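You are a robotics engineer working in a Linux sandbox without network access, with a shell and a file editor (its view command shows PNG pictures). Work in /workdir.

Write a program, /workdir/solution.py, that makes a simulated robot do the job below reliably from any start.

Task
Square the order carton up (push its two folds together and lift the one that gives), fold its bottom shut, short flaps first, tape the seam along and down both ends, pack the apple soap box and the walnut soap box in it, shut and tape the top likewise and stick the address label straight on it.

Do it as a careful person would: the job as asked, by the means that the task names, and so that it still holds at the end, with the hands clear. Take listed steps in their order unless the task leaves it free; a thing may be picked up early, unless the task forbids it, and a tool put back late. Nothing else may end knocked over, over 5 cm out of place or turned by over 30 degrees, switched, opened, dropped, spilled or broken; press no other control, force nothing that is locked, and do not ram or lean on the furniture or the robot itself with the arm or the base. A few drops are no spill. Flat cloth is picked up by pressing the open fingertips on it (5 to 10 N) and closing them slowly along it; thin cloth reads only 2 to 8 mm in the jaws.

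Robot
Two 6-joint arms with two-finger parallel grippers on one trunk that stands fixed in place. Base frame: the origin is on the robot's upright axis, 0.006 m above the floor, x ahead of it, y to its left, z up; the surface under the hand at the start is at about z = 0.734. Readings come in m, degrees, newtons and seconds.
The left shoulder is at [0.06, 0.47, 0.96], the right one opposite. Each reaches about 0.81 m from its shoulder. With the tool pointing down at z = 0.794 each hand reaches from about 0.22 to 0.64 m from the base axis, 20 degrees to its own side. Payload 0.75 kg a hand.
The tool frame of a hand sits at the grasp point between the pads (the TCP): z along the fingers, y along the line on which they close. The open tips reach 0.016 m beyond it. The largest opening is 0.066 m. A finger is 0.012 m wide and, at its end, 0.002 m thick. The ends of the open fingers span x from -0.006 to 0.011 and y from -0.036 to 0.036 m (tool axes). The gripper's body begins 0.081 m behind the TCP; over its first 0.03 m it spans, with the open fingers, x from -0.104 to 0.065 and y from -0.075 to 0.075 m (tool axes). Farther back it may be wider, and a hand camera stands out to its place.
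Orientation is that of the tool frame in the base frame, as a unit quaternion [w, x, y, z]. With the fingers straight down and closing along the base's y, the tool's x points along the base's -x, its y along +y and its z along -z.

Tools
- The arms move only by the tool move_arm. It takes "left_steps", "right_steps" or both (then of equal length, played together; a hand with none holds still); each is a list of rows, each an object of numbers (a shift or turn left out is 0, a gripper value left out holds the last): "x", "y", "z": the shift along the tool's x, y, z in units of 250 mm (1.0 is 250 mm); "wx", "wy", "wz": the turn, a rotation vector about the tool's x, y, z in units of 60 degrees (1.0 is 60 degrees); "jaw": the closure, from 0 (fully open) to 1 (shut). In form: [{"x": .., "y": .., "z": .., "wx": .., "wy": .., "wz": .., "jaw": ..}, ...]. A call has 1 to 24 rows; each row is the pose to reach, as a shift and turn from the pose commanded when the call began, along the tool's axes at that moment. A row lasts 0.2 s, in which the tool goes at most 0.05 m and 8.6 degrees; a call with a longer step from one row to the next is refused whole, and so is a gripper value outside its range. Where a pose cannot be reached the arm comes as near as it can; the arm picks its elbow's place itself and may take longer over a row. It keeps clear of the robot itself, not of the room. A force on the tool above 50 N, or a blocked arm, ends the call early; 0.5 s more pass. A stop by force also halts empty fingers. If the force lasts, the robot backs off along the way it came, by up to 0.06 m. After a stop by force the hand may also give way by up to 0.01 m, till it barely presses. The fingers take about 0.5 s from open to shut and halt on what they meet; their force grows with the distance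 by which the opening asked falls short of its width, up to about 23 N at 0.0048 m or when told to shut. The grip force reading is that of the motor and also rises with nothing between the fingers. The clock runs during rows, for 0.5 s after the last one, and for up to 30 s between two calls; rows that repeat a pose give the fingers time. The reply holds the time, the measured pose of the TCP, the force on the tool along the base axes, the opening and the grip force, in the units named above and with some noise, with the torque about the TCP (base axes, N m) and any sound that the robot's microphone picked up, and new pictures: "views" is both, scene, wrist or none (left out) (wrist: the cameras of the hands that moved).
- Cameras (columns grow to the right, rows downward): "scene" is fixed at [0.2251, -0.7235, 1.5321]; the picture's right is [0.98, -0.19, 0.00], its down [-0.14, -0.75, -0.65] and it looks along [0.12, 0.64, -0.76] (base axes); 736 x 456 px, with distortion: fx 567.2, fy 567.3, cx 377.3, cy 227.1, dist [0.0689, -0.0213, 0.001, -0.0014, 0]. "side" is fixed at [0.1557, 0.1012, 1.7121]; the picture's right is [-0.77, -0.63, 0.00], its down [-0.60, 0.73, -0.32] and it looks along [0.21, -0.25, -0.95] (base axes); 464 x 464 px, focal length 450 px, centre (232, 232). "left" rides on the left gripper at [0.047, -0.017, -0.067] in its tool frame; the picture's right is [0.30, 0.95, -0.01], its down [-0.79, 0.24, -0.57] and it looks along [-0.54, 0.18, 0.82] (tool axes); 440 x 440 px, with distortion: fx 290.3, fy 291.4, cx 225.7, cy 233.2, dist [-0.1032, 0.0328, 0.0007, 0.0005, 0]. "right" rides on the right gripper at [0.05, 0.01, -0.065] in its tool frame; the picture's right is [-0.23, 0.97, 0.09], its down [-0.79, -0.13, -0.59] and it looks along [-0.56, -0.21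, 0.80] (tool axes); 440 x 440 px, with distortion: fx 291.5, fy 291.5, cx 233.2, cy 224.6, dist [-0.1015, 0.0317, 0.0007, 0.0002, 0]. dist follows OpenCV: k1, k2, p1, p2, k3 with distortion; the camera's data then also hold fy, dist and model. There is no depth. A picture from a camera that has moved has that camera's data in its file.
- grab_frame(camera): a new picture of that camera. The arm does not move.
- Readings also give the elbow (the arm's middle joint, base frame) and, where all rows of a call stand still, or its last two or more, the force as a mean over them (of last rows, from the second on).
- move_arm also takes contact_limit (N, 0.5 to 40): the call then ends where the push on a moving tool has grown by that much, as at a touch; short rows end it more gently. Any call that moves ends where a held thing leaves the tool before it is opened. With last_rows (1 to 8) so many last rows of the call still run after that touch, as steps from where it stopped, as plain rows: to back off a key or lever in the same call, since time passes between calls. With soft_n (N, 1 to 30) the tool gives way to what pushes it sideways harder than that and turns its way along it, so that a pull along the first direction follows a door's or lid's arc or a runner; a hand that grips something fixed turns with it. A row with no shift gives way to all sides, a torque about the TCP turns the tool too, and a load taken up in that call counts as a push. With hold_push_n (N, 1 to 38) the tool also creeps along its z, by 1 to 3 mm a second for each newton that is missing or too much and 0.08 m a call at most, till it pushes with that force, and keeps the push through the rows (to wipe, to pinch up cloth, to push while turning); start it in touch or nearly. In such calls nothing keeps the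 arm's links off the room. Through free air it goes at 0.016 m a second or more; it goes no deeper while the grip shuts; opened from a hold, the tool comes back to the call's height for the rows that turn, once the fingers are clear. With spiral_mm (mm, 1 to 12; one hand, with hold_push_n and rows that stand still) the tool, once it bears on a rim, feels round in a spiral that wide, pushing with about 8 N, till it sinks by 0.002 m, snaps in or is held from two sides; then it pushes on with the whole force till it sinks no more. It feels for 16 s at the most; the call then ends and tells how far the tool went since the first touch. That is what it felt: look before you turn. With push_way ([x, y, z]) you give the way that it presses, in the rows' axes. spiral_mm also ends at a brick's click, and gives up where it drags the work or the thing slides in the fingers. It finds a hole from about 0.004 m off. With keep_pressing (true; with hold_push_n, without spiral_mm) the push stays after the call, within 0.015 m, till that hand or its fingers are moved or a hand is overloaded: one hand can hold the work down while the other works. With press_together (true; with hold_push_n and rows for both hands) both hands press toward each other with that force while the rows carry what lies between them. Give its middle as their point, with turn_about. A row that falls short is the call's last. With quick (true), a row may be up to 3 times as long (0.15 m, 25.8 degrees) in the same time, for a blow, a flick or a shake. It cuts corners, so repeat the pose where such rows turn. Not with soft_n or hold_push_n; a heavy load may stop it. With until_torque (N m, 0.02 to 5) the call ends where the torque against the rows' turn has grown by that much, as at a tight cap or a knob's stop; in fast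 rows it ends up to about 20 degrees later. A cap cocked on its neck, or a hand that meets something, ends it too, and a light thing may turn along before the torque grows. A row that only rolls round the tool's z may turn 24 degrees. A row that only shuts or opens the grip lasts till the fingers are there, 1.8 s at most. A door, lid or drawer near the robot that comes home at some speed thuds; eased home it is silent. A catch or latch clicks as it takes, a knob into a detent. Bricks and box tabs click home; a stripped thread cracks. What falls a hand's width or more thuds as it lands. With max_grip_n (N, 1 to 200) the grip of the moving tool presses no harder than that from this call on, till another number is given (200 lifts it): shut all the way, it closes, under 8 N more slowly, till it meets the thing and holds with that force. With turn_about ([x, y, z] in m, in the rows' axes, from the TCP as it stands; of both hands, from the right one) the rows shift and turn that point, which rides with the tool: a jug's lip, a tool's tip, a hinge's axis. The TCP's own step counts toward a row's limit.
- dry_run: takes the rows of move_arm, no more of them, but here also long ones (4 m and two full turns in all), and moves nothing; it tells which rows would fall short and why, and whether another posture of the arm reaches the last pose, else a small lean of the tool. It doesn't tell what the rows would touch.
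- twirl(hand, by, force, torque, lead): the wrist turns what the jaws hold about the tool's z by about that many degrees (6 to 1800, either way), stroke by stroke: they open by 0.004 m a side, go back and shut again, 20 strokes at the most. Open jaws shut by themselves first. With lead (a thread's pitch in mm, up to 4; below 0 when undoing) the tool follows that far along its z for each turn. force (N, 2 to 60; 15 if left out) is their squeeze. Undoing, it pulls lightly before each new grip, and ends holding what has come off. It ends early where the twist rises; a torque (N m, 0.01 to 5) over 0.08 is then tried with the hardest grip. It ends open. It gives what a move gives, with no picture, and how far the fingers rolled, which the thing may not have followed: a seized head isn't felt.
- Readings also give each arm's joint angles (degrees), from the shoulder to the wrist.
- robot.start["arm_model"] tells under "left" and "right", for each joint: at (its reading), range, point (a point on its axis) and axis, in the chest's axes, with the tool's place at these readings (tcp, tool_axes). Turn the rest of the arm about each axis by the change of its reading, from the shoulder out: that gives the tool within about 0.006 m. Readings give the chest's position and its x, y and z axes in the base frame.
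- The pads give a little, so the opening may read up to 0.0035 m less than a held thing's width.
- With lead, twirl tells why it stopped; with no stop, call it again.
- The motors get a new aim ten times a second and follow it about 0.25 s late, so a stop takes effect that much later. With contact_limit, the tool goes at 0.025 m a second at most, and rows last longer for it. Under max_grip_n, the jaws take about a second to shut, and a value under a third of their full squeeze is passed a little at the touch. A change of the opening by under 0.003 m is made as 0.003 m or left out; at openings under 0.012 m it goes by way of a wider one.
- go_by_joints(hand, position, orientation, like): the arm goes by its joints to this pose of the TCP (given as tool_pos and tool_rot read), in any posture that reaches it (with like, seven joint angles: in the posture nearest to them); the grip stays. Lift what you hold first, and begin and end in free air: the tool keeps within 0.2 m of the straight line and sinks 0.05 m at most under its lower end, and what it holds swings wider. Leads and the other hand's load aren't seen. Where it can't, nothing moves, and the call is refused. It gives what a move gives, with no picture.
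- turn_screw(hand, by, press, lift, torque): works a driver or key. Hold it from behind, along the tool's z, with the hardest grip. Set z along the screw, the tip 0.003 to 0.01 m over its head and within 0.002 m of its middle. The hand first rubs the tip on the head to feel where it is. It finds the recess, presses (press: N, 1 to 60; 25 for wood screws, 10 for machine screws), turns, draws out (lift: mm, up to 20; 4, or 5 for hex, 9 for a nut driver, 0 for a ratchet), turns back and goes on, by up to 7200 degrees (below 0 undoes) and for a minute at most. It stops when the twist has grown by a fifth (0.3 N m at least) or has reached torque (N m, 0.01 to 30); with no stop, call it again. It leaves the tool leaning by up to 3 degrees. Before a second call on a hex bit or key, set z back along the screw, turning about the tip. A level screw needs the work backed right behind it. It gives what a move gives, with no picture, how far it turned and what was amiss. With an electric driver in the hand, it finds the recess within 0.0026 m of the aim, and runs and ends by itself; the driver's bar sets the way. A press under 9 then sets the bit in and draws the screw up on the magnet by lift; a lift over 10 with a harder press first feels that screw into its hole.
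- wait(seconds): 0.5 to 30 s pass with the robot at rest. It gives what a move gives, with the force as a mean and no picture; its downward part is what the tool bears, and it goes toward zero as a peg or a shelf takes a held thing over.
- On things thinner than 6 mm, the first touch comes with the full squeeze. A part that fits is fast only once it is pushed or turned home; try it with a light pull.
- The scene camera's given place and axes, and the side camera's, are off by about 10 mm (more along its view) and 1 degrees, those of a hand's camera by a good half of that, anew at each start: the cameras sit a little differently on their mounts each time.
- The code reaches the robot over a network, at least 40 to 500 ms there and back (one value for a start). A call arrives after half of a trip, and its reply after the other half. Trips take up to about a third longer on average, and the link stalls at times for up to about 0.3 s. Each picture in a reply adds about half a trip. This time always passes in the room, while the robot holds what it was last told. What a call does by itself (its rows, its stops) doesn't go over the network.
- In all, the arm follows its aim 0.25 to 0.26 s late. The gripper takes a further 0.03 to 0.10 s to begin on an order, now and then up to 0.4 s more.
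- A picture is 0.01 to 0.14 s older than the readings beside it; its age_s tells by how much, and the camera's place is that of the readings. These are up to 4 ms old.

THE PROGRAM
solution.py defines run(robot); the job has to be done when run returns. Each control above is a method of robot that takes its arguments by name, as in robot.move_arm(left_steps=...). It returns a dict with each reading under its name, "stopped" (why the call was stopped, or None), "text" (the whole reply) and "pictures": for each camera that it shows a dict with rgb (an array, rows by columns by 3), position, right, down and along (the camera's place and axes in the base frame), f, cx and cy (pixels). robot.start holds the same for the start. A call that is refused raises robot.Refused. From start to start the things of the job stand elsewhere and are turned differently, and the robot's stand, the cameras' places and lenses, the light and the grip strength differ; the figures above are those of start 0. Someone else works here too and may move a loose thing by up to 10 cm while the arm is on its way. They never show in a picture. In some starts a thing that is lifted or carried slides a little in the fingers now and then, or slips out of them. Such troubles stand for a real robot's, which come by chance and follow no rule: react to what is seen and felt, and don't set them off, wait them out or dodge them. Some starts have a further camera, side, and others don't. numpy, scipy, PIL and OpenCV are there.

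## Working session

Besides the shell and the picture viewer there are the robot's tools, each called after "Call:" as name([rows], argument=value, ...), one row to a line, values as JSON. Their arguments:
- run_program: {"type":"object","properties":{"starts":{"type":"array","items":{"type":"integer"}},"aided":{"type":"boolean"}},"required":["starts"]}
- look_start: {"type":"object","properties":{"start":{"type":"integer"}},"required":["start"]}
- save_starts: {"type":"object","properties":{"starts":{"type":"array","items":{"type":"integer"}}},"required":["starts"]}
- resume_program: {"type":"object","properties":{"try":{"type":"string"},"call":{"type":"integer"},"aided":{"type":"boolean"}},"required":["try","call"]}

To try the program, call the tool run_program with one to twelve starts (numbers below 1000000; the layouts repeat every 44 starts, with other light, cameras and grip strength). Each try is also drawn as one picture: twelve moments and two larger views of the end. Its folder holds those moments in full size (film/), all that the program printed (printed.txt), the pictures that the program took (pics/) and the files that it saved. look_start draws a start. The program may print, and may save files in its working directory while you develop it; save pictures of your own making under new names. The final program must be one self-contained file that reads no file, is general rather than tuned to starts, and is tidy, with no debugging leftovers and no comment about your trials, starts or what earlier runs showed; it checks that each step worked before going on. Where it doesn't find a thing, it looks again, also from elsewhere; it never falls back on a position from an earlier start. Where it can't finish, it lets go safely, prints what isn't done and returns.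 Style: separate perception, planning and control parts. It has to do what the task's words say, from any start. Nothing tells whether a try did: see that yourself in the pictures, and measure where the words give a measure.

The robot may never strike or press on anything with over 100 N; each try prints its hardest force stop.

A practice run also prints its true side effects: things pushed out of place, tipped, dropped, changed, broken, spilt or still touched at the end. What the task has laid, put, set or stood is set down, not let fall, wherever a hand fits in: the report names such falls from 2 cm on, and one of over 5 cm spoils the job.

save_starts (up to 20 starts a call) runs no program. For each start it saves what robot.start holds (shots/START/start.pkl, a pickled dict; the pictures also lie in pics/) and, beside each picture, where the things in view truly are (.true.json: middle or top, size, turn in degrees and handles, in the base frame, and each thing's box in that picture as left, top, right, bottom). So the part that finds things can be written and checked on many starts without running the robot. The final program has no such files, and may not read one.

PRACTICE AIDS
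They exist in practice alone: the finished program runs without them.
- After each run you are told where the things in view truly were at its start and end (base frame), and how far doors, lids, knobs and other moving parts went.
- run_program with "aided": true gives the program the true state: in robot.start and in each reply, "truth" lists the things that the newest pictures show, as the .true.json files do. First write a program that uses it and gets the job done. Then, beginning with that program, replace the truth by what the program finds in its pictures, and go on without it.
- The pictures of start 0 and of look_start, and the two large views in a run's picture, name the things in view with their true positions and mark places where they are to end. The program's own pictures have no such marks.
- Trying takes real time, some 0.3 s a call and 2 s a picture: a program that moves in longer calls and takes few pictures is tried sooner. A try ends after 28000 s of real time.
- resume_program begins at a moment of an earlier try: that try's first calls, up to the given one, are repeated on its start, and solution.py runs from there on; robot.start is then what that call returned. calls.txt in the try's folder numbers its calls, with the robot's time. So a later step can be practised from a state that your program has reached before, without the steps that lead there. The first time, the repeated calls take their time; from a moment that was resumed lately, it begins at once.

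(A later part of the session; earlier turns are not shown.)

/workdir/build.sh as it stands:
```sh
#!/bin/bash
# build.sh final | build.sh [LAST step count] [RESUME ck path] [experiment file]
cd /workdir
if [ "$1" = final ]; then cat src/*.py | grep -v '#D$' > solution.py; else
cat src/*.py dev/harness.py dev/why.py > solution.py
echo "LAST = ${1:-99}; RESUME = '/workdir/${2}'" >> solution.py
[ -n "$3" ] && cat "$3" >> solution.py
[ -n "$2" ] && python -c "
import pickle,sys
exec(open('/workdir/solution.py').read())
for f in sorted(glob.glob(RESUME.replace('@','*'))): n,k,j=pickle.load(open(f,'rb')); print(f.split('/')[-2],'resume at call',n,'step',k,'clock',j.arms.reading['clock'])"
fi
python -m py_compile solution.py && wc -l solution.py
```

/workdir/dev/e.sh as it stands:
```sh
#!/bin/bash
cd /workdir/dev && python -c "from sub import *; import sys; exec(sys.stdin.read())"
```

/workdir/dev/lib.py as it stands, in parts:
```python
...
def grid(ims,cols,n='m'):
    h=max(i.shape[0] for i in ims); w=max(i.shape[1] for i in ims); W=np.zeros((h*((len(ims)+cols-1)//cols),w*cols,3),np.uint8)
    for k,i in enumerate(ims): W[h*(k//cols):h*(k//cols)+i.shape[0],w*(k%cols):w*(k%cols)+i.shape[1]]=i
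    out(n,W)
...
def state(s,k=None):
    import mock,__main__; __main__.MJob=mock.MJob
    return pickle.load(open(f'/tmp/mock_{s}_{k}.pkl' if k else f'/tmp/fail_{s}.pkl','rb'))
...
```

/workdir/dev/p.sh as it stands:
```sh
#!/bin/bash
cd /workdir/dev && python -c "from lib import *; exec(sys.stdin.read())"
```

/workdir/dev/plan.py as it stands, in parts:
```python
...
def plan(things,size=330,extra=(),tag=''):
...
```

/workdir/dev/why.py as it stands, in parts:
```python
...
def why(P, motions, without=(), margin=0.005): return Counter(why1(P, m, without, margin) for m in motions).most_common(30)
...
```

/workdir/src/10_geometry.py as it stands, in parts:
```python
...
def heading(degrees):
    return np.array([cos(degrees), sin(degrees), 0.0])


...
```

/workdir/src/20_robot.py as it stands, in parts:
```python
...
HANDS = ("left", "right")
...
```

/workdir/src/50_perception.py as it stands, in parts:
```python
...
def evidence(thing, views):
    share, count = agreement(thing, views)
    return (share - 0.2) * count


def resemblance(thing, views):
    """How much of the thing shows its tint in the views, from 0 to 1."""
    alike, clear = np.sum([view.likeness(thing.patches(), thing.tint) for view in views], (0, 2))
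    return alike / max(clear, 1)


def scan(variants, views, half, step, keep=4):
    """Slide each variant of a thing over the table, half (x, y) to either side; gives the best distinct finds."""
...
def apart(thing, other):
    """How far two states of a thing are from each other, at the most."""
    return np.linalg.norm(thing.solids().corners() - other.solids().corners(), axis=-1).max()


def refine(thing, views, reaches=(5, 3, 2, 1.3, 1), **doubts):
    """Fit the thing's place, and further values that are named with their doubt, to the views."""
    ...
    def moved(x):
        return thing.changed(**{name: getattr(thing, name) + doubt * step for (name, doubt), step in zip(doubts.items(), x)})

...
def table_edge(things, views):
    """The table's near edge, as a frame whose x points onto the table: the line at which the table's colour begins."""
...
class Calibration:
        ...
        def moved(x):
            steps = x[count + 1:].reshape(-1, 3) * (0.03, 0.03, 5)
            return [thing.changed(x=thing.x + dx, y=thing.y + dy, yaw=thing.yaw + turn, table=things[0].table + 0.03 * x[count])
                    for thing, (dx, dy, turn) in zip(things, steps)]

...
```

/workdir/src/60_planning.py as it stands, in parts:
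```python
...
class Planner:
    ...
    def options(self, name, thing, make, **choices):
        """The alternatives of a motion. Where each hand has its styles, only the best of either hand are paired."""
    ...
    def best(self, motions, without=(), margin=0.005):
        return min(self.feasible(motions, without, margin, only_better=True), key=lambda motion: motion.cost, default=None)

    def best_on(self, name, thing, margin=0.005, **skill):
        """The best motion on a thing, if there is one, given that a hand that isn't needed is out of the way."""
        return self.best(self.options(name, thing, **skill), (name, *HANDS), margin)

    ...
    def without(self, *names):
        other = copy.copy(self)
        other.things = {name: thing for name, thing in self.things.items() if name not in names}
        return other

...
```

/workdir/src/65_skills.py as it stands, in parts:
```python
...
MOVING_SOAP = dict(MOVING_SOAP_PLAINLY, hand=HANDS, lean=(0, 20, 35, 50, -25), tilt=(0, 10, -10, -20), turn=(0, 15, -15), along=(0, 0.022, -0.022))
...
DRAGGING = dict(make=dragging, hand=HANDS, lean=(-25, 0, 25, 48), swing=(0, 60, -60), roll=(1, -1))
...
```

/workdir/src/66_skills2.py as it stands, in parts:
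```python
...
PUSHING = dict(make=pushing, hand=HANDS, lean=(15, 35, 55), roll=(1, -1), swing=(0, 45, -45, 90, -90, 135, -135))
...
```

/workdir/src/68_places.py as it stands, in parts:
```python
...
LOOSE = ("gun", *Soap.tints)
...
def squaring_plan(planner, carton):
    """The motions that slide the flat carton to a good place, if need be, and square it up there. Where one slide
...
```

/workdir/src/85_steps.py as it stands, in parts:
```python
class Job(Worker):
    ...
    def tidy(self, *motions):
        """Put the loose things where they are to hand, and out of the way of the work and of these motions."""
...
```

View /workdir/pics/m.png

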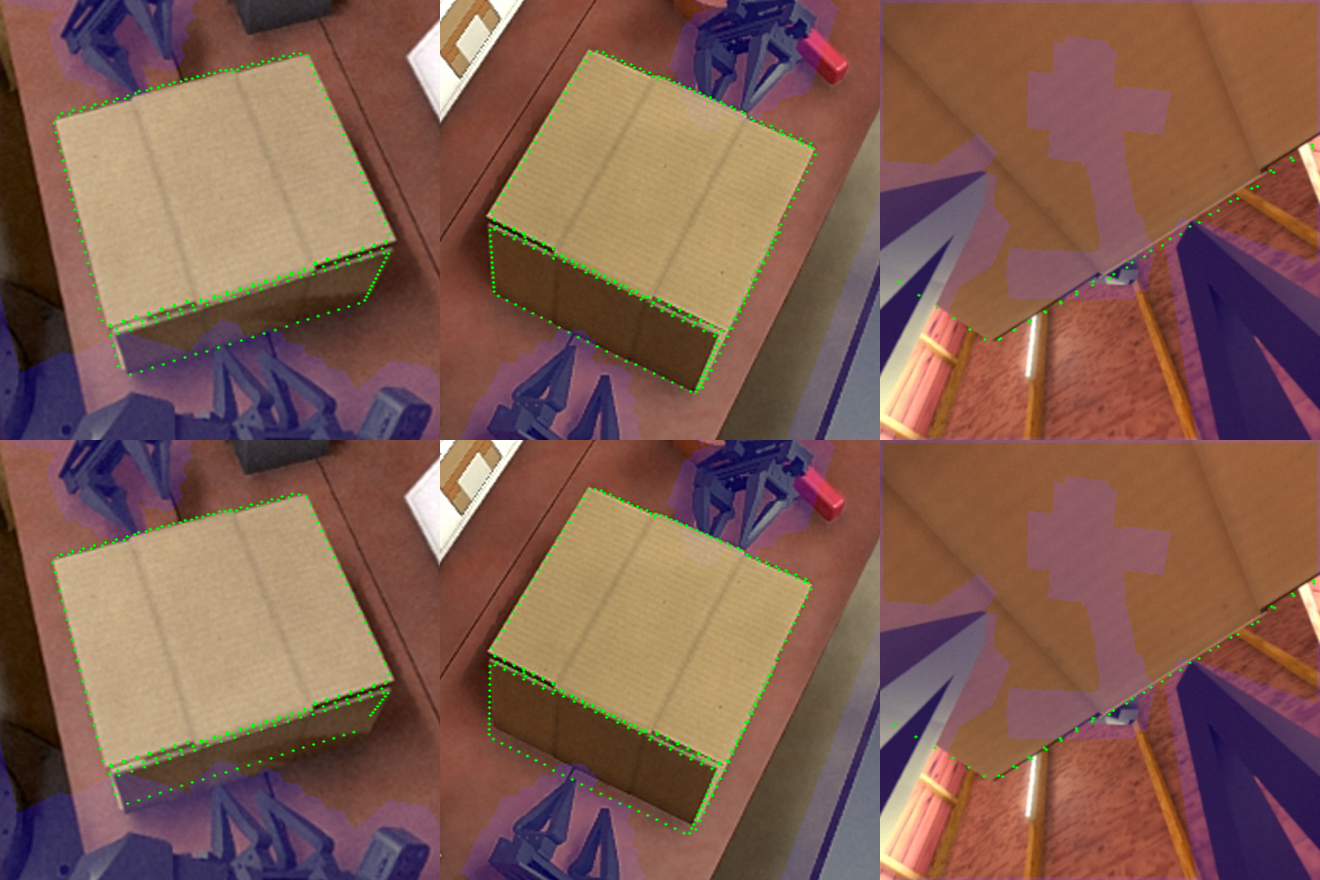

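```bash
cd /workdir && dev/e.sh <<'EOF'
sub(50,'''    """The best fit, starting from what a scan finds and from the middle variant."""
    return max((refine(thing, views, **doubts) for thing in [variants[len(variants) // 2], *scan(variants, views, half, step, keep)]),
               key=lambda thing: evidence(thing, views) * (0.2 + resemblance(thing, views)))
''','''    """The best fit, starting from what a scan finds and from the middle variant, which is preferred a little."""
    expected = variants[len(variants) // 2]
    return max((refine(thing, views, **doubts) for thing in [expected, *scan(variants, views, half, step, keep)]),
               key=lambda thing: evidence(thing, views) * (0.2 + resemblance(thing, views)) * (1.1 if apart(thing, expected) < 0.005 else 1))
''')
EOF
cd dev; python mock.py 0 2 30 | cut -c1-1200; cat mock_more.py | head -40
```

```text
30 43s cpu18 plan [1.29 2.61 3.62] [ 0.42 -0.1 ] -87.0 | move the apple [left, 1, 20, 0.008, 0, 0, 0] 0.99 | move the gun [right, -1, 0, 0, 0.002] 0.31 | astray [walnut] | WHY move the carton [(work-walnut p1, 1)] | TROUBLE 1 no way to move the carton
Arms.pose=Arms.target
def _grip(s,hand,force=200):
    s.follow({hand: [(s.goal[hand], 0.0, s.force[hand])] * 6}); return .022 if force==200 and hand=='right' else .053 if force<20 else .001
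MJob.holds=lambda *a:True
MJob.notice_changes=lambda s:False
lib.with_flaps_found=lambda c,f,v:c
lib.follow=lambda t,v,wide:t
MJob.measure_gun=lambda s:s.look_at("left", apply(s.held.changed(tool=s.arms.pose("right")).T, Gun.roll), (0.25,0.34),0.15, unit(-seam_of(s.things["carton"])[1] - 0.75 * s.held.changed(tool=s.arms.pose("right")).T[:3, 2] - 0.7 * UP))
MJob.views=[]
lib.STEP=[0]
def _packed(s,name): s.look_at("left", s.things["carton"].place, (0.3, 0.36), 0.04); return True
MJob.packed=_packed
def _ml(s,bend):
    T = s.arms.load["left"].at(s.arms.pose("left")).T[0]; s.look_at("right", T[:3, 3], (0.2, 0.3), 0.15, unit(-T[:3, 2] - UP))
MJob.measure_label=_ml
lib.convincing=lambda *a:True
def _ta(s,name,motion,**e):
    t=Job.track_after(s,name,motion,**e); r=np.random.default_rng(s.s+int(os.environ.get('R',0))*100+int(s.robot.d['clock']))
    if motion.make is squaring: t=t.moved(r.uniform(.02,.075)*t.T[:3,0],r.normal(-1,1)).changed(corner=86)
    else: t=t.moved(r.normal(0,.003,2),r.normal(0,1))
    s.things[name]=t; return t
MJob.track_after=_ta
lib.shows_tape=lambda *a:True
```

```bash
cd /workdir && cat dev/plan.py dev/why.py; dev/p.sh <<'EOF'
from plan import plan
j=state(30)
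for n,t in j.things.items(): print(n,t.place,t.yaw)
print(j.planner.table_edge[:2,3])
plan(j)
EOF
```

```text
from lib import *
def plan(things,size=330,extra=(),tag=''):
    im=np.full((size*2//3,size,3),255,np.uint8); sc=size/1.25
    px=lambda P:np.int32(np.c_[(.52-P[:,1])*sc,(.85-P[:,0])*sc]*8)
    cols=dict(carton=(220,170,110),apple=(0,180,0),walnut=(150,0,200),gun=(230,0,0),feeder=(90,90,90),leaflet=(190,190,190),stand=(200,220,255))
    for n,b in [('stand',STAND)]+[(n,t.solids()) for n,t in things.items()]:
        for c in b.corners().reshape(-1,8,3): h=cv2.convexHull(px(c)); cv2.fillConvexPoly(im,h,cols.get(n,(0,0,0)),cv2.LINE_AA,3)
    for b in extra:
        for c in b.corners().reshape(-1,8,3): cv2.polylines(im,[cv2.convexHull(px(c))],True,(0,0,255),1,cv2.LINE_AA,3)
    for h in HANDS: cv2.circle(im,tuple(px(Arm(h).shoulder[None])[0]),int(.6*sc*8),(0,150,150),1,cv2.LINE_AA,3)
    cv2.rectangle(im,(0,0),(size-1,size*2//3-1),(0,0,0)); cv2.putText(im,str(tag),(3,15),0,.5,(0,0,0)); return im
if __name__=='__main__':
    LL=pickle.load(open('/workdir/dev/layouts.pkl','rb'))
    grid([plan({n:SEARCHES[n][0].changed(**dict(zip(('x','y','yaw','table'),LL[s][n]))) for n in SEARCHES},250,tag=s) for s in range(40)],7)
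from collections import Counter
PARTS = 'motor rail d405 bracket cam'.split()
def why1(P, m, without=(), margin=0.005):
    if not np.isfinite(P.postures(m)):
        for k, h in enumerate(m.hands):
            qs = [P.arms.models[h].backward(m.series('T')[:, k], f) for f in (0, 1)]; q = max(qs, key=lambda q: (headroom(q) > 3).sum()); r = headroom(q); i = r.argmin()
            if r[i] <= 3: return h[0] + (' reach' if not np.isfinite(q[i]).all() or q[i, 2] < .48 else ' j%d' % np.minimum(q[i] - LIMITS[:, 0], LIMITS[:, 1] - q[i]).argmin()) + ' p%d' % m.keys[i].phase
        return 'jump'
    obs = {n: t.solids() for n, t in P.things.items() if n not in without}; obs.update(stand=STAND, room=ROOM_WALLS, around=m.around); g = m.gaps(); W = []
    for k, h in enumerate(m.hands):
        ld = m.load.get(h, P.arms.load[h]); l0 = Boxes() if len(m.keys[0].work.half) else ld; whole, body = (P.arms.models[h].boxes(m.q[k], g[:, k], t, ld if t else l0) for t in (1, 0)); W.append(whole)
        for n, o, b, mg in [(n, o, whole, margin) for n, o in obs.items()] + [('table', Boxes.spanning((0, 1, -1.2, 1, 0.5, P.things["carton"].table)), body, margin), ('work', m.work(), body, 0)] + [(o, P.arms.boxes(o), body, margin) for o in HANDS if o not in (*m.hands, *without)]:
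            c = b.clearance(o)
            if c.min() < mg:
                j = np.argmin([b[i:i + 1].clearance(o).min() for i in range(len(b.half))]); nf = 8 if b is whole else 4
                return '%s %s-%s p%d' % (h[0], (PARTS + ['finger'] * nf + ['load'] * len((ld if b is whole else l0).half) + ['upper'] * 2 + ['fore'] * 3 + ['wrist'])[j], n, m.keys[c.argmin()].phase)
    if len(W) == 2 and W[0].clearance(W[1]).min() - .005 < margin: return 'arms p%d' % m.keys[W[0].clearance(W[1]).argmin()].phase
    for n, o in obs.items():
        c = m.work().clearance(o, .03)
        if c.min() < min(.008, c[0] - .002): return 'work-%s p%d' % (n, m.keys[c.argmin()].phase)
    return 'ok'
def why(P, motions, without=(), margin=0.005): return Counter(why1(P, m, without, margin) for m in motions).most_common(30)
_choose = Planner.choose
def choose(s, purpose, motions, without=(), margin=0.005):
    motions = list(motions)
    try: return _choose(s, purpose, motions, without, margin)
    except Trouble: D('WHY', purpose, str(why(s, motions[::len(motions) // 150 + 1], without, margin)[:5])); raise
Planner.choose = choose
_options = Planner.options
def whyalone(P, make, name, thing, styles, **c): return [why(P, alternatives(make, thing, styles=[{h: s} for s in styles], **{k: v[:2] for k, v in c.items()}), (name, *HANDS)) for h in HANDS]
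def options(s, name, thing, make, **c):
    L = list(_options(s, name, thing, make, **c))
    if not L and 'styles' in c and sys._getframe(1).f_code.co_name == 'reach': D('WHY alone', str([w[:4] for w in whyalone(s, make, name, thing, **c)]))
    return L
Planner.options = options
def WHYST(st, P, carton, goal, way):
    if not os.environ.get('WHY'): return '-'
    for c, sk in [(goal, s) for s in st.skills] + [(carton, dict(way, goal=[goal]))]:
        if st.cost(P, c, [sk]) == np.inf:
            n = 'feeder' if sk is TAKING_LABEL else 'carton'; P = P.given(carton=c); c = P.things[n]; sk = dict(sk); make = sk.pop('make'); L = list(_options(P, n, c, make, **sk))
            return make.__name__ + str(why(P, L, (n, *HANDS))[:3] if L else [w[:3] for w in whyalone(P, make, 'carton', c, **sk) if 'ok' not in dict(w)])
_route = Planner.route
def route(s, hand, goal, gap, **k):
    try: return _route(s, hand, goal, gap, **k)
    except Trouble:
        for q in (s.arms.goal[hand], goal):
            b = s.arms.models[hand].boxes(q, gap, load=s.arms.load[hand]); obs = {n: t.solids() for n, t in s.things.items()}; obs.update(stand=STAND, other=s.arms.boxes(OTHER[hand]))
            D('WHY route', np.degrees(q).round(), str({n: round(float(b.clearance(o)), 3) for n, o in obs.items() if b.clearance(o) < .04}))
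        if os.environ.get('WHY'): pickle.dump((s, hand, goal, gap), open('/tmp/route.pkl', 'wb'))
        raise
Planner.route = route
carton [ 0.488 -0.145  0.736] -100.0
leaflet [ 0.8537 -0.2579  0.736 ] -96.621259982492
feeder [0.619  0.1045 0.736 ] -89.0
gun [ 0.4848 -0.5424  0.736 ] -28.544001821894415
apple [0.5203 0.2676 0.736 ] -36.1080268697573
walnut [ 0.598 -0.018  0.736] 172.0
[0.3098 0.    ]Traceback (most recent call last):
  File "<string>", line 1, in <module>
    from lib import *; exec(sys.stdin.read())
                       ~~~~^^^^^^^^^^^^^^^^^^
  File "<string>", line 5, in <module>
  File "/workdir/dev/plan.py", line 6, in plan
    for n,b in [('stand',STAND)]+[(n,t.solids()) for n,t in things.items()]:
                                                            ^^^^^^^^^^^^
AttributeError: 'MJob' object has no attribute 'items'. Did you mean: 'steps'?
```

```bash
cd /workdir && dev/p.sh <<'EOF'
from plan import plan
j=state(30)
P=j.planner; soap=j.things['walnut']; name='walnut'
ms=squaring_plan(P.without(*LOOSE), j.things['carton'])
grid([plan(j.things,800,[ms[0].keys[-1].work])],1)
for skill,step in ((PUSHING,90),(DRAGGING,30)):
  for far in (0.03,.06,.1,.15):
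    for way in range(0,360,step):
        goal=soap.moved(far*heading(soap.yaw+way)); m=P.best_on(name,soap,goal=[goal],**skill)
        if m: print(skill['make'].__name__,far,(soap.yaw+way)%360,m.hands,bool(P.best_on(name, goal, 0.008, goal=[goal], **dict(MOVING_SOAP, hand=["left"]))))
print(why(P,P.options(name,soap,goal=[soap],**MOVING_SOAP),(name,*HANDS))[:8])
EOF
```

```text
pushing 0.03 352.0 ('right',) False
dragging 0.03 172.0 ('right',) False
dragging 0.03 352.0 ('right',) False
dragging 0.03 22.0 ('right',) False
dragging 0.03 52.0 ('right',) False
dragging 0.03 112.0 ('right',) False
dragging 0.03 142.0 ('right',) False
[('l reach p0', 322), ('r reach p0', 322), ('l reach p1', 16), ('r reach p1', 14), ('r j1 p1', 12), ('l j1 p1', 10), ('l j1 p0', 8), ('r j1 p0', 8)]
```

View /workdir/pics/m.png

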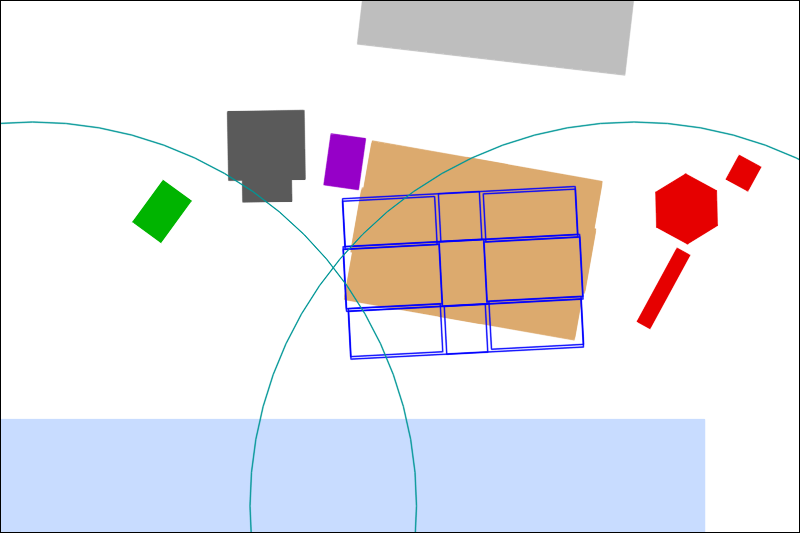

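```bash
cd /workdir && dev/e.sh <<'EOF'
sub(68,"((PUSHING, 90), (DRAGGING, 30))","((PUSHING, 90), (DRAGGING, 15))")
sub(85,'''            self.tidy(*motions)
            if motions[0].make is squaring:
''','''            self.tidy(*motions)
            if not self.planner.best(motions[:1], ("carton", *HANDS)):  # something could not be put out of the way
                motions = squaring_plan(self.planner, self.things["carton"])
            if motions[0].make is squaring:
''')
EOF
cd dev; python mock.py 0 14 30 | cut -c1-900;  G="TROUBLE|FAIL" timeout 500 python mock.py 0 3 0 1 2 3 4 5 6 7 8 9 10 11 12 13 14 15 16 17 18 19 2>&1 | cut -c1-200 | tr '\n' ';'
```

```text
30 906s cpu53 plan [1.29 2.61 3.62] [ 0.42 -0.1 ] -87.0 | move the apple [left, 1, 20, 0.008, 0, 0, 0] 0.99 | move the gun [right, -1, 0, 0, 0.002] 0.31 | move the walnut [right, 48, 0, -1] 2.29 | move the walnut [left, 1, 35, 0.008, 0, 0, 0.022] 3.23 | astray [] | move the carton [{left: (16, 0, 1), right: (16, 0, -1)}, -0.1] 1.29 | plan [1.97 2.38] [ 0.42 -0.11] -86.58 | astray [] | square the carton up [0.0, 0, 30, 0, 1] 2.53 | -- wider 0.0 | -- over | turn the carton [{left: (0, -9, -9), right: (320, 9, -9)}, 0.15, 90, 0] 1.49 |   spread 0.0 |   spread 0.0 |   spread 0.0 |   spread 0.0 | fold the flaps [{left: (-1, 20, 0), right: (1, 20, 0)}] 2.22 |   spread 0.0 | flaps [ 0. 90.  0. 90.] | move the carton [{left: (22, np.int64(0), 1), right: (22, np.int64(15), 1)}, 0] 0.96 | slid [ 0.42 -0.1 ] 138.0 err [ 4.28 -0.48] -0.54 | fold the flaps [{left: (-1, 15, 30), right: (-1, 40, 0)}] 2
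 0 210s cpu73 ; 1 88s cpu6 ; 2 84s cpu7 ; 3 100s cpu18 ; 4 119s cpu16 ; 5 139s cpu12 ; 6 139s cpu25 ; 7 114s cpu14 ; 8 111s cpu14 ; 9 116s cpu18 ;10 136s cpu16 ;11 96s cpu10 ;12 104s cpu8 ;13 103s cpu8 ;14 141s cpu15 ;15 114s cpu6 ;16 101s cpu7 ;17 101s cpu8 ;18 140s cpu16 ;19 138s cpu15 ;
```

```bash
cd /workdir && rm -rf runs/x_start* && ./build.sh
```

```text
2865 solution.py
```

Call:
run_program(starts=[108,111,112,113,114,115,117,118], aided=true)

```text
start 108: the program ran to its end; ended at 1232 s after 716 calls; force stops 0; side effects: none; picture: runs/104_start108/film.png
truly, at the start (base frame, m): order carton middle [0.266, -0.207, 0.744], turned -90.0 degrees; apple soap box middle [0.339, 0.048, 0.757], turned 92.0 degrees; order carton inside top [0.221, -0.206, 0.821], turned -90.0 degrees; walnut soap box middle [0.264, 0.154, 0.757], turned -78.0 degrees; address label middle [0.526, 0.08, 0.817], turned -111.0 degrees; order carton front top flap middle [0.355, -0.207, 0.744], turned to 0.0 degrees (shut 90.0, open 0.0); order carton back top flap middle [0.354, -0.357, 0.753], turned to 0.0 degrees (shut 90.0, open 0.0); order carton left top flap middle [0.351, -0.172, 0.751], turned to 0.0 degrees (shut 90.0, open 0.0); order carton back wall middle [0.266, -0.356, 0.753], turned to 178.0 degrees (shut 90.0, open 0.0); order carton left wall middle [0.266, -0.171, 0.751], turned to 2.0 degrees (shut 90.0, open 0.0); order carton left bottom flap middle [0.181, -0.171, 0.751], turned to 0.0 degrees (shut 90.0, open 0.0); order carton front bottom flap middle [0.177, -0.206, 0.744], turned to 0.0 degrees (shut 90.0, open 0.0); order carton back bottom flap middle [0.177, -0.356, 0.753], turned to 0.0 degrees (shut 90.0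, open 0.0); label feeder middle [0.55, 0.07, 0.78], turned -111.0 degrees; carton leaflet middle [0.689, -0.345, 0.875], turned -97.0 degrees; red tape gun middle [0.379, -0.553, 0.771], turned -25.0 degrees
truly, at the end (base frame, m): order carton middle [0.456, -0.037, 0.795], turned -39.0 degrees; address label middle [0.404, -0.096, 0.847], turned -127.0 degrees; red tape gun middle [0.374, -0.552, 0.771], turned -26.0 degrees
truly, parts that move: order carton front top flap turns from 90 (shut) to 0 (open) degrees: 0 at the start, -4 to 90.4 on the way, 90.4 at the end; order carton back top flap turns from 90 (shut) to 0 (open) degrees: 0 at the start, -1.4 to 90.4 on the way, 90.3 at the end; order carton left top flap turns from 90 (shut) to 0 (open) degrees: 0 at the start, 0 to 155.5 on the way, 92.3 at the end; order carton back wall turns from 90 (shut) to 0 (open) degrees: 178 at the start, 45 to 178 on the way, 92.5 at the end; order carton left wall turns from 90 (shut) to 0 (open) degrees: 2 at the start, 2 to 135 on the way, 87.5 at the end; order carton left bottom flap turns from 90 (shut) to 0 (open) degrees: 0 at the start, 0 to 155.5 on the way, 89.9 at the end; order carton front bottom flap turns from 90 (shut) to 0 (open) degrees: 0 at the start, 0 to 90.4 on the way, 90.1 at the end; order carton back bottom flap turns from 90 (shut) to 0 (open) degrees: 0 at the start, 0 to 90.4 on the way, 90.1 at the end
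clock 1232 calls 716 cpu 112 MB 324

start 111: the program ran to its end; ended at 1267 s after 704 calls; force stops 0; side effects: none; picture: runs/104_start111/film.png
truly, at the start (base frame, m): order carton middle [0.412, -0.203, 0.739], turned -92.0 degrees; apple soap box middle [0.33, 0.032, 0.752], turned -86.0 degrees; order carton inside top [0.367, -0.202, 0.816], turned -92.0 degrees; walnut soap box middle [0.41, 0.123, 0.752], turned -126.0 degrees; address label middle [0.55, 0.067, 0.812], turned -93.0 degrees; label feeder middle [0.576, 0.066, 0.775], turned -93.0 degrees; order carton left bottom flap middle [0.328, -0.166, 0.746], turned to 0.0 degrees (shut 90.0, open 0.0); order carton front bottom flap middle [0.323, -0.201, 0.739], turned to 0.0 degrees (shut 90.0, open 0.0); order carton left wall middle [0.413, -0.168, 0.746], turned to 2.0 degrees (shut 90.0, open 0.0); order carton back bottom flap middle [0.319, -0.35, 0.748], turned to 0.0 degrees (shut 90.0, open 0.0); order carton back wall middle [0.408, -0.353, 0.748], turned to 178.0 degrees (shut 90.0, open 0.0); order carton left top flap middle [0.498, -0.17, 0.746], turned to 0.0 degrees (shut 90.0, open 0.0); order carton front top flap middle [0.501, -0.206, 0.739], turned to 0.0 degrees (shut 90.0, open 0.0); order carton back top flap middle [0.496, -0.356, 0.748], turned to 0.0 degrees (shut 90.0, open 0.0)
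truly, at the end (base frame, m): order carton middle [0.461, -0.04, 0.79], turned -36.0 degrees; address label middle [0.411, -0.102, 0.842], turned -128.0 degrees; red tape gun middle [0.42, -0.566, 0.766], turned -45.0 degrees
truly, parts that move: order carton left bottom flap turns from 90 (shut) to 0 (open) degrees: 0 at the start, 0 to 155.7 on the way, 89.9 at the end; order carton front bottom flap turns from 90 (shut) to 0 (open) degrees: 0 at the start, 0 to 90.4 on the way, 90.1 at the end; order carton left wall turns from 90 (shut) to 0 (open) degrees: 2 at the start, 2 to 135 on the way, 88.2 at the end; order carton back bottom flap turns from 90 (shut) to 0 (open) degrees: 0 at the start, 0 to 90.4 on the way, 90 at the end; order carton back wall turns from 90 (shut) to 0 (open) degrees: 178 at the start, 45 to 178 on the way, 91.8 at the end; order carton left top flap turns from 90 (shut) to 0 (open) degrees: 0 at the start, 0 to 155.4 on the way, 92.5 at the end; order carton front top flap turns from 90 (shut) to 0 (open) degrees: 0 at the start, -1.1 to 90.4 on the way, 90.4 at the end; order carton back top flap turns from 90 (shut) to 0 (open) degrees: 0 at the start, -0.5 to 90.4 on the way, 90.3 at the end
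clock 1267 calls 704 cpu 111 MB 308

start 112: the program ran to its end; ended at 1230 s after 724 calls; force stops 0; side effects: none; picture: runs/104_start112/film.png
truly, at the start (base frame, m): order carton middle [0.346, -0.158, 0.74], turned -89.0 degrees; apple soap box middle [0.371, 0.052, 0.754], turned -1.0 degrees; order carton inside top [0.302, -0.159, 0.817], turned -89.0 degrees; walnut soap box middle [0.403, 0.244, 0.754], turned -90.0 degrees; address label middle [0.579, 0.07, 0.814], turned -106.0 degrees; order carton left wall middle [0.346, -0.123, 0.747], turned to 2.0 degrees (shut 90.0, open 0.0); order carton left top flap middle [0.43, -0.121, 0.747], turned to 0.0 degrees (shut 90.0, open 0.0); order carton front top flap middle [0.435, -0.156, 0.74], turned to 0.0 degrees (shut 90.0, open 0.0); order carton left bottom flap middle [0.261, -0.124, 0.747], turned to 0.0 degrees (shut 90.0, open 0.0); order carton back wall middle [0.349, -0.308, 0.75], turned to 178.0 degrees (shut 90.0, open 0.0); order carton front bottom flap middle [0.257, -0.159, 0.74], turned to 0.0 degrees (shut 90.0, open 0.0); order carton back top flap middle [0.438, -0.306, 0.75], turned to 0.0 degrees (shut 90.0, open 0.0); order carton right wall middle [0.349, -0.343, 0.743], turned to 2.0 degrees (shut 90.0, open 0.0); order carton right top flap middle [0.434, -0.341, 0.743], turned to -0.0 degrees (shut 90.0, open 0.0); order carton back bottom flap middle [0.26, -0.309, 0.75], turned to 0.0 degrees (shut 90.0, open 0.0); order carton right bottom flap middle [0.264, -0.344, 0.743], turned to -0.0 degrees (shut 90.0, open 0.0)
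truly, at the end (base frame, m): order carton middle [0.466, -0.034, 0.791], turned -39.0 degrees; address label middle [0.416, -0.093, 0.843], turned -131.0 degrees; red tape gun middle [0.422, -0.558, 0.768], turned -4.0 degrees
truly, parts that move: order carton left wall turns from 90 (shut) to 0 (open) degrees: 2 at the start, 2 to 135 on the way, 87.5 at the end; order carton left top flap turns from 90 (shut) to 0 (open) degrees: 0 at the start, 0 to 156.1 on the way, 92.4 at the end; order carton front top flap turns from 90 (shut) to 0 (open) degrees: 0 at the start, -1.6 to 90.4 on the way, 90.4 at the end; order carton left bottom flap turns from 90 (shut) to 0 (open) degrees: 0 at the start, 0 to 156 on the way, 89.9 at the end; order carton back wall turns from 90 (shut) to 0 (open) degrees: 178 at the start, 45 to 178 on the way, 92.5 at the end; order carton front bottom flap turns from 90 (shut) to 0 (open) degrees: 0 at the start, 0 to 90.4 on the way, 90.2 at the end; order carton back top flap turns from 90 (shut) to 0 (open) degrees: 0 at the start, -0.4 to 90.4 on the way, 90.4 at the end; order carton right wall turns from 90 (shut) to 0 (open) degrees: 2 at the start, 2 to 135 on the way, 87.5 at the end
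clock 1230 calls 724 cpu 112 MB 312

start 113: the program ran to its end; ended at 1213 s after 719 calls; force stops 0; side effects: none; picture: runs/104_start113/film.png
truly, at the start (base frame, m): order carton middle [0.402, -0.102, 0.739], turned -78.0 degrees; apple soap box middle [0.268, 0.3, 0.752], turned -109.0 degrees; order carton inside top [0.359, -0.111, 0.815], turned -78.0 degrees; walnut soap box middle [0.331, 0.121, 0.752], turned 71.0 degrees; address label middle [0.538, 0.143, 0.812], turned -97.0 degrees; order carton left bottom flap middle [0.312, -0.085, 0.745], turned to 0.0 degrees (shut 90.0, open 0.0); order carton left wall middle [0.395, -0.068, 0.745], turned to 2.0 degrees (shut 90.0, open 0.0); order carton front bottom flap middle [0.315, -0.12, 0.739], turned to 0.0 degrees (shut 90.0, open 0.0); order carton left top flap middle [0.479, -0.051, 0.745], turned to 0.0 degrees (shut 90.0, open 0.0); order carton front top flap middle [0.489, -0.085, 0.739], turned to 0.0 degrees (shut 90.0, open 0.0); order carton back bottom flap middle [0.345, -0.267, 0.748], turned to 0.0 degrees (shut 90.0, open 0.0); order carton back wall middle [0.432, -0.249, 0.748], turned to 178.0 degrees (shut 90.0, open 0.0); order carton right bottom flap middle [0.356, -0.301, 0.741], turned to -0.0 degrees (shut 90.0, open 0.0); order carton right wall middle [0.439, -0.284, 0.741], turned to 2.0 degrees (shut 90.0, open 0.0); order carton back top flap middle [0.519, -0.232, 0.748], turned to 0.0 degrees (shut 90.0, open 0.0); label feeder middle [0.564, 0.14, 0.774], turned -97.0 degrees
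truly, at the end (base frame, m): order carton middle [0.467, -0.036, 0.789], turned -40.0 degrees; address label middle [0.419, -0.09, 0.842], turned -129.0 degrees; red tape gun middle [0.474, -0.481, 0.766], turned 8.0 degrees
truly, parts that move: order carton left bottom flap turns from 90 (shut) to 0 (open) degrees: 0 at the start, 0 to 156.4 on the way, 89.9 at the end; order carton left wall turns from 90 (shut) to 0 (open) degrees: 2 at the start, 2 to 135 on the way, 87.5 at the end; order carton front bottom flap turns from 90 (shut) to 0 (open) degrees: 0 at the start, 0 to 90.4 on the way, 90.1 at the end; order carton left top flap turns from 90 (shut) to 0 (open) degrees: 0 at the start, 0 to 156 on the way, 92.5 at the end; order carton front top flap turns from 90 (shut) to 0 (open) degrees: 0 at the start, -1.1 to 90.4 on the way, 90.4 at the end; order carton back bottom flap turns from 90 (shut) to 0 (open) degrees: 0 at the start, 0 to 90.4 on the way, 90 at the end; order carton back wall turns from 90 (shut) to 0 (open) degrees: 178 at the start, 45 to 178 on the way, 92.5 at the end; order carton right bottom flap turns from 90 (shut) to 0 (open) degrees: -0 at the start, -0 to 156.2 on the way, 89.8 at the end
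clock 1213 calls 719 cpu 111 MB 312

start 114: the program ran to its end; ended at 1565 s after 893 calls; force stops 0; side effects: none; picture: runs/104_start114/film.png
truly, at the start (base frame, m): order carton middle [0.421, -0.078, 0.751], turned -80.0 degrees; apple soap box middle [0.408, 0.185, 0.764], turned -74.0 degrees; order carton inside top [0.377, -0.086, 0.828], turned -80.0 degrees; walnut soap box middle [0.319, 0.166, 0.764], turned 166.0 degrees; address label middle [0.548, 0.148, 0.824], turned -81.0 degrees; order carton left bottom flap middle [0.332, -0.058, 0.757], turned to 0.0 degrees (shut 90.0, open 0.0); order carton front bottom flap middle [0.334, -0.093, 0.751], turned to 0.0 degrees (shut 90.0, open 0.0); order carton left wall middle [0.415, -0.043, 0.757], turned to 2.0 degrees (shut 90.0, open 0.0); order carton back bottom flap middle [0.36, -0.241, 0.76], turned to 0.0 degrees (shut 90.0, open 0.0); order carton back wall middle [0.447, -0.226, 0.76], turned to 178.0 degrees (shut 90.0, open 0.0); order carton right bottom flap middle [0.37, -0.275, 0.753], turned to -0.0 degrees (shut 90.0, open 0.0); order carton left top flap middle [0.499, -0.029, 0.757], turned to 0.0 degrees (shut 90.0, open 0.0); order carton front top flap middle [0.509, -0.063, 0.751], turned to 0.0 degrees (shut 90.0, open 0.0); order carton back top flap middle [0.535, -0.21, 0.76], turned to 0.0 degrees (shut 90.0, open 0.0); label feeder middle [0.574, 0.152, 0.787], turned -81.0 degrees; red tape gun middle [0.423, -0.454, 0.778], turned 58.0 degrees
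truly, at the end (base frame, m): order carton middle [0.467, -0.036, 0.801], turned -41.0 degrees; address label middle [0.414, -0.089, 0.853], turned -130.0 degrees; red tape gun middle [0.422, -0.453, 0.778], turned 57.0 degrees
truly, parts that move: order carton left bottom flap turns from 90 (shut) to 0 (open) degrees: 0 at the start, 0 to 155.9 on the way, 89.7 at the end; order carton front bottom flap turns from 90 (shut) to 0 (open) degrees: 0 at the start, 0 to 90.8 on the way, 90.2 at the end; order carton left wall turns from 90 (shut) to 0 (open) degrees: 2 at the start, 2 to 135 on the way, 89.6 at the end; order carton back bottom flap turns from 90 (shut) to 0 (open) degrees: 0 at the start, 0 to 90.7 on the way, 90.2 at the end; order carton back wall turns from 90 (shut) to 0 (open) degrees: 178 at the start, 45 to 178 on the way, 90.4 at the end; order carton right bottom flap turns from 90 (shut) to 0 (open) degrees: -0 at the start, -0.1 to 155.6 on the way, 89.7 at the end; order carton left top flap turns from 90 (shut) to 0 (open) degrees: 0 at the start, 0 to 155.8 on the way, 102.1 at the end; order carton front top flap turns from 90 (shut) to 0 (open) degrees: 0 at the start, 0 to 91.1 on the way, 91.1 at the end
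clock 1565 calls 893 cpu 158 MB 311

start 115: the program ran to its end; ended at 1393 s after 711 calls; force stops 0; side effects: none; picture: runs/104_start115/film.png
truly, at the start (base frame, m): order carton middle [0.406, -0.143, 0.74], turned -91.0 degrees; apple soap box middle [0.396, 0.011, 0.753], turned 171.0 degrees; order carton inside top [0.362, -0.142, 0.817], turned -91.0 degrees; walnut soap box middle [0.363, 0.227, 0.753], turned 32.0 degrees; address label middle [0.504, 0.135, 0.814], turned -88.0 degrees; label feeder middle [0.53, 0.136, 0.776], turned -88.0 degrees; order carton left bottom flap middle [0.322, -0.107, 0.747], turned to 0.0 degrees (shut 90.0, open 0.0); order carton front bottom flap middle [0.318, -0.142, 0.74], turned to 0.0 degrees (shut 90.0, open 0.0); order carton left wall middle [0.407, -0.107, 0.747], turned to 2.0 degrees (shut 90.0, open 0.0); order carton left top flap middle [0.492, -0.108, 0.747], turned to 0.0 degrees (shut 90.0, open 0.0); order carton back bottom flap middle [0.316, -0.292, 0.749], turned to 0.0 degrees (shut 90.0, open 0.0); order carton front top flap middle [0.495, -0.143, 0.74], turned to 0.0 degrees (shut 90.0, open 0.0); order carton back wall middle [0.405, -0.292, 0.749], turned to 178.0 degrees (shut 90.0, open 0.0); order carton back top flap middle [0.494, -0.293, 0.749], turned to 0.0 degrees (shut 90.0, open 0.0)
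truly, at the end (base frame, m): order carton middle [0.456, -0.047, 0.791], turned -42.0 degrees; address label middle [0.403, -0.104, 0.843], turned -133.0 degrees; red tape gun middle [0.434, -0.505, 0.767], turned 33.0 degrees
truly, parts that move: order carton left bottom flap turns from 90 (shut) to 0 (open) degrees: 0 at the start, 0 to 155.4 on the way, 89.8 at the end; order carton front bottom flap turns from 90 (shut) to 0 (open) degrees: 0 at the start, 0 to 90.4 on the way, 90.1 at the end; order carton left wall turns from 90 (shut) to 0 (open) degrees: 2 at the start, 2 to 135 on the way, 87.4 at the end; order carton left top flap turns from 90 (shut) to 0 (open) degrees: 0 at the start, 0 to 155.6 on the way, 93.3 at the end; order carton back bottom flap turns from 90 (shut) to 0 (open) degrees: 0 at the start, 0 to 90.5 on the way, 90.1 at the end; order carton front top flap turns from 90 (shut) to 0 (open) degrees: 0 at the start, -3 to 90.4 on the way, 90.3 at the end; order carton back wall turns from 90 (shut) to 0 (open) degrees: 178 at the start, 45 to 178 on the way, 92.6 at the end; order carton back top flap turns from 90 (shut) to 0 (open) degrees: 0 at the start, 0 to 90.5 on the way, 90.4 at the end
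clock 1392 calls 711 cpu 106 MB 313

start 117: the program ran to its end; ended at 1320 s after 760 calls; force stops 1, the hardest at 50 N; side effects: none; picture: runs/104_start117/film.png
truly, at the start (base frame, m): apple soap box middle [0.396, 0.217, 0.759], turned -17.0 degrees; order carton inside top [0.464, -0.153, 0.822], turned -120.0 degrees; walnut soap box middle [0.392, 0.091, 0.759], turned 3.0 degrees; address label middle [0.536, 0.128, 0.819], turned -85.0 degrees; order carton front bottom flap middle [0.426, -0.131, 0.746], turned to 0.0 degrees (shut 90.0, open 0.0); order carton left bottom flap middle [0.447, -0.103, 0.752], turned to 0.0 degrees (shut 90.0, open 0.0); order carton back bottom flap middle [0.35, -0.261, 0.755], turned to 0.0 degrees (shut 90.0, open 0.0); order carton right bottom flap middle [0.336, -0.293, 0.748], turned to -0.0 degrees (shut 90.0, open 0.0); label feeder middle [0.561, 0.13, 0.781], turned -85.0 degrees; order carton left wall middle [0.52, -0.145, 0.752], turned to 2.0 degrees (shut 90.0, open 0.0); order carton back wall middle [0.427, -0.305, 0.755], turned to 178.0 degrees (shut 90.0, open 0.0); order carton right wall middle [0.409, -0.336, 0.748], turned to 2.0 degrees (shut 90.0, open 0.0); order carton left top flap middle [0.593, -0.188, 0.752], turned to 0.0 degrees (shut 90.0, open 0.0); order carton front top flap middle [0.579, -0.22, 0.746], turned to 0.0 degrees (shut 90.0, open 0.0); order carton back top flap middle [0.504, -0.35, 0.755], turned to 0.0 degrees (shut 90.0, open 0.0); order carton right top flap middle [0.483, -0.378, 0.748], turned to -0.0 degrees (shut 90.0, open 0.0)
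truly, at the end (base frame, m): order carton middle [0.459, -0.05, 0.796], turned -39.0 degrees; address label middle [0.412, -0.108, 0.849], turned -129.0 degrees; order carton back wall middle [0.367, -0.173, 0.796], turned to 92.6 degrees (shut 90.0, open 0.0)
truly, parts that move: order carton front bottom flap turns from 90 (shut) to 0 (open) degrees: 0 at the start, 0 to 90.4 on the way, 90.1 at the end; order carton left bottom flap turns from 90 (shut) to 0 (open) degrees: 0 at the start, 0 to 155.5 on the way, 89.9 at the end; order carton back bottom flap turns from 90 (shut) to 0 (open) degrees: 0 at the start, 0 to 90.5 on the way, 90.1 at the end; order carton right bottom flap turns from 90 (shut) to 0 (open) degrees: -0 at the start, -0 to 156.7 on the way, 89.8 at the end; order carton left wall turns from 90 (shut) to 0 (open) degrees: 2 at the start, 2 to 135 on the way, 87.4 at the end; order carton back wall turns from 90 (shut) to 0 (open) degrees: 178 at the start, 45 to 178 on the way, 92.6 at the end; order carton right wall turns from 90 (shut) to 0 (open) degrees: 2 at the start, 2 to 135 on the way, 87.4 at the end; order carton left top flap turns from 90 (shut) to 0 (open) degrees: 0 at the start, 0 to 155.6 on the way, 92.3 at the end
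step 2 Trouble('stopped in row 8 (left hand): the force on the tool passed its limit at 50 N (the readings 
clock 1320 calls 760 cpu 133 MB 308

start 118: the program ran to its end; ended at 1370 s after 830 calls; force stops 0; side effects: none; picture: runs/104_start118/film.png
truly, at the start (base frame, m): order carton middle [0.488, -0.145, 0.738], turned -100.0 degrees; apple soap box middle [0.449, 0.081, 0.751], turned -37.0 degrees; order carton inside top [0.445, -0.137, 0.815], turned -100.0 degrees; walnut soap box middle [0.598, -0.018, 0.751], turned 172.0 degrees; address label middle [0.593, 0.104, 0.812], turned -89.0 degrees; order carton back bottom flap middle [0.374, -0.276, 0.747], turned to 0.0 degrees (shut 90.0, open 0.0); order carton front bottom flap middle [0.401, -0.129, 0.738], turned to 0.0 degrees (shut 90.0, open 0.0); order carton right bottom flap middle [0.371, -0.312, 0.741], turned to -0.0 degrees (shut 90.0, open 0.0); order carton left bottom flap middle [0.411, -0.095, 0.745], turned to 0.0 degrees (shut 90.0, open 0.0); order carton back wall middle [0.461, -0.293, 0.747], turned to 178.0 degrees (shut 90.0, open 0.0); order carton right wall middle [0.455, -0.327, 0.741], turned to 2.0 degrees (shut 90.0, open 0.0); order carton left wall middle [0.495, -0.111, 0.745], turned to 2.0 degrees (shut 90.0, open 0.0); order carton back top flap middle [0.549, -0.309, 0.747], turned to 0.0 degrees (shut 90.0, open 0.0); order carton front top flap middle [0.576, -0.161, 0.738], turned to 0.0 degrees (shut 90.0, open 0.0); order carton right top flap middle [0.538, -0.343, 0.741], turned to -0.0 degrees (shut 90.0, open 0.0); order carton left top flap middle [0.578, -0.126, 0.745], turned to 0.0 degrees (shut 90.0, open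 0.0)
truly, at the end (base frame, m): address label middle [0.404, -0.093, 0.841], turned -128.0 degrees; red tape gun middle [0.491, -0.547, 0.765], turned -34.0 degrees
truly, parts that move: order carton back bottom flap turns from 90 (shut) to 0 (open) degrees: 0 at the start, -0.1 to 90.4 on the way, 90.1 at the end; order carton front bottom flap turns from 90 (shut) to 0 (open) degrees: 0 at the start, 0 to 90.4 on the way, 90.1 at the end; order carton right bottom flap turns from 90 (shut) to 0 (open) degrees: -0 at the start, -0 to 156.1 on the way, 89.8 at the end; order carton left bottom flap turns from 90 (shut) to 0 (open) degrees: 0 at the start, 0 to 156.6 on the way, 89.9 at the end; order carton back wall turns from 90 (shut) to 0 (open) degrees: 178 at the start, 45 to 178 on the way, 92.6 at the end; order carton right wall turns from 90 (shut) to 0 (open) degrees: 2 at the start, 2 to 135 on the way, 87.4 at the end; order carton left wall turns from 90 (shut) to 0 (open) degrees: 2 at the start, 2 to 135 on the way, 87.4 at the end; order carton back top flap turns from 90 (shut) to 0 (open) degrees: 0 at the start, -0.7 to 90.4 on the way, 90.4 at the end
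clock 1370 calls 830 cpu 149 MB 308
```

```bash
cd /workdir; grep -n "TROUBLE" -B12 -A6 runs/104_start117/dbg.txt | cut -c1-250 | head -40; grep -h "=====\|move the\|harder\|moved!" runs/104_start114/dbg.txt | cut -c1-110
```

```text
27-121 223s   see carton {'x': 0.42, 'y': -0.123, 'yaw': -87.3, 'table': 0.745} agr [(0.77, 148), (0.81, 176), (0.63, 60), (0.42, 36)] res 0.99 err [-8. -0.  1.] -0.3
28-121 223s plan [np.float64(2.2215003458427796), np.float64(2.919478349731838)] [ 0.42  -0.106] -87.274
29-121 223s astray []
30-126 242s CK 2
31-126 242s ===== 2 square the carton up
32-126 242s square the carton up {'raised': 0.0, 'along': 0, 'lean': 30, 'swing': 0, 'roll': -1} 2.548
33-133 253s   see carton {'x': 0.423, 'y': -0.121, 'yaw': -87.0, 'table': 0.745} agr [(0.75, 97), (0.87, 192), (0.52, 18), (0.89, 43)] res 1.00 err [-5.  2.  1.] -0.0
34-143 272s -- wider 0.001
35-143 272s    l [0.418 0.007 0.76 ] err [1. 3. 1.] 0deg F [-2.0, 5.9, 9.3] gap 0.0
36-143 272s    r [ 0.433 -0.314  0.872] err [0. 1. 1.] 1deg F [0.4, -4.6, -3.8] gap 0.066
37-145 272s   >>  lw=38 ('order ca', [0.429, -0.113, 0.747], -87.0, 1)
38-147 277s ! stopped in row 8 (left hand): the force on the tool passed its limit at 50 N (the readings are from after the stop); the commanded pose is now the measured one 
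39:147 279s TROUBLE Trouble('stopped in row 8 (left hand): the force on the tool passed its limit at 50 N (the readings are from after the stop); the commanded pose is now the measured one') ['square', 'play', 'follow', 'send']
40-149 279s   >>  lw=34 ('order ca', [0.426, -0.112, 0.746], -86.0, 0)
41-152 287s ! short [np.float64(0.029166124826536445)]
42-159 297s   see carton {'x': 0.401, 'y': -0.108, 'yaw': -86.4, 'table': 0.745} agr [(0.17, 253), (0.55, 249)] res 0.95 err [-25.   4.   1.] -0.4
43-159 297s   see carton {'x': 0.401, 'y': -0.108, 'yaw': -86.4, 'table': 0.745} agr [(0.17, 253), (0.55, 249)] res 0.95 err [-25.   4.   1.] -0.4
44-165 308s   see carton {'x': 0.403, 'y': -0.111, 'yaw': -86.4, 'table': 0.745} agr [(0.1, 122), (0.14, 253), (0.48, 249)] res 0.96 err [-23.   1.   1.] -0.4
45-171 316s   see carton {'x': 0.422, 'y': -0.11, 'yaw': -86.2, 'table': 0.745, 'corner': 33.8, 'flap0': -0.9, 'flap1': 2.9, 'flap2': -2.5, 'flap3': -1.7} agr [(0.57, 115), (0.63, 235), (0.85, 215)] res 1.00 err [-4.  2.  1.] -0.2
0 0s ===== 0 find the things
55 122s ===== 1 make room
55 122s move the apple {'hand': 'left', 'side': 1, 'lean': 35, 'height': 0.008, 'tilt': 0, 'turn': 0, 'along':
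72 160s move the walnut {'hand': 'left', 'side': 1, 'lean': 0, 'height': 0.008, 'tilt': 0, 'turn': 0, 'along':
93 190s move the gun {'hand': 'right', 'side': 1, 'lean': 0, 'tilt': 0, 'height': 0.002} 1.127
110 214s move the carton {'styles': {'left': (16, 0, 1), 'right': (16, 0, -1)}, 'along': 0} 0.661
136 258s move the carton {'styles': {'left': (16, 0, 1), 'right': (16, 0, -1)}, 'along': 0} 0.661
162 302s move the carton {'styles': {'left': (16, 0, 1), 'right': (16, 0, -1)}, 'along': 0} 0.659
189 348s move the carton {'styles': {'left': (16, 0, 1), 'right': (16, 0, -1)}, 'along': 0} 0.659
213 388s ===== 2 square the carton up
320 566s ===== 3 stand it bottom up
339 607s ===== 4 fold the bottom's short flaps
367 650s ===== 5 shut and tape the bottom
367 650s move the carton {'styles': {'left': (22, np.int64(-15), 1), 'right': (22, np.int64(15), 1)}, 'along':
521 928s ===== 6 turn the carton over
521 928s move the carton {'styles': {'left': (22, np.int64(0), -1), 'right': (22, np.int64(0), -1)}, 'along': 
566 1016s ===== 7 pack the apple soap box
598 1067s ===== 8 pack the walnut soap box
630 1110s ===== 9 fold the top's short flaps
657 1146s ===== 10 shut and tape the top
657 1146s move the carton {'styles': {'left': (22, np.int64(0), 1), 'right': (22, np.int64(0), -1)}, 'along': 
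807 1408s ===== 11 lay the label on the carton
850 1481s ===== 12 press the label on
875 1540s ===== 13 leave the tape gun as it lay
875 1540s move the gun {'hand': 'right', 'side': 1, 'lean': 0, 'tilt': 0, 'height': 0.002} 0.937
```

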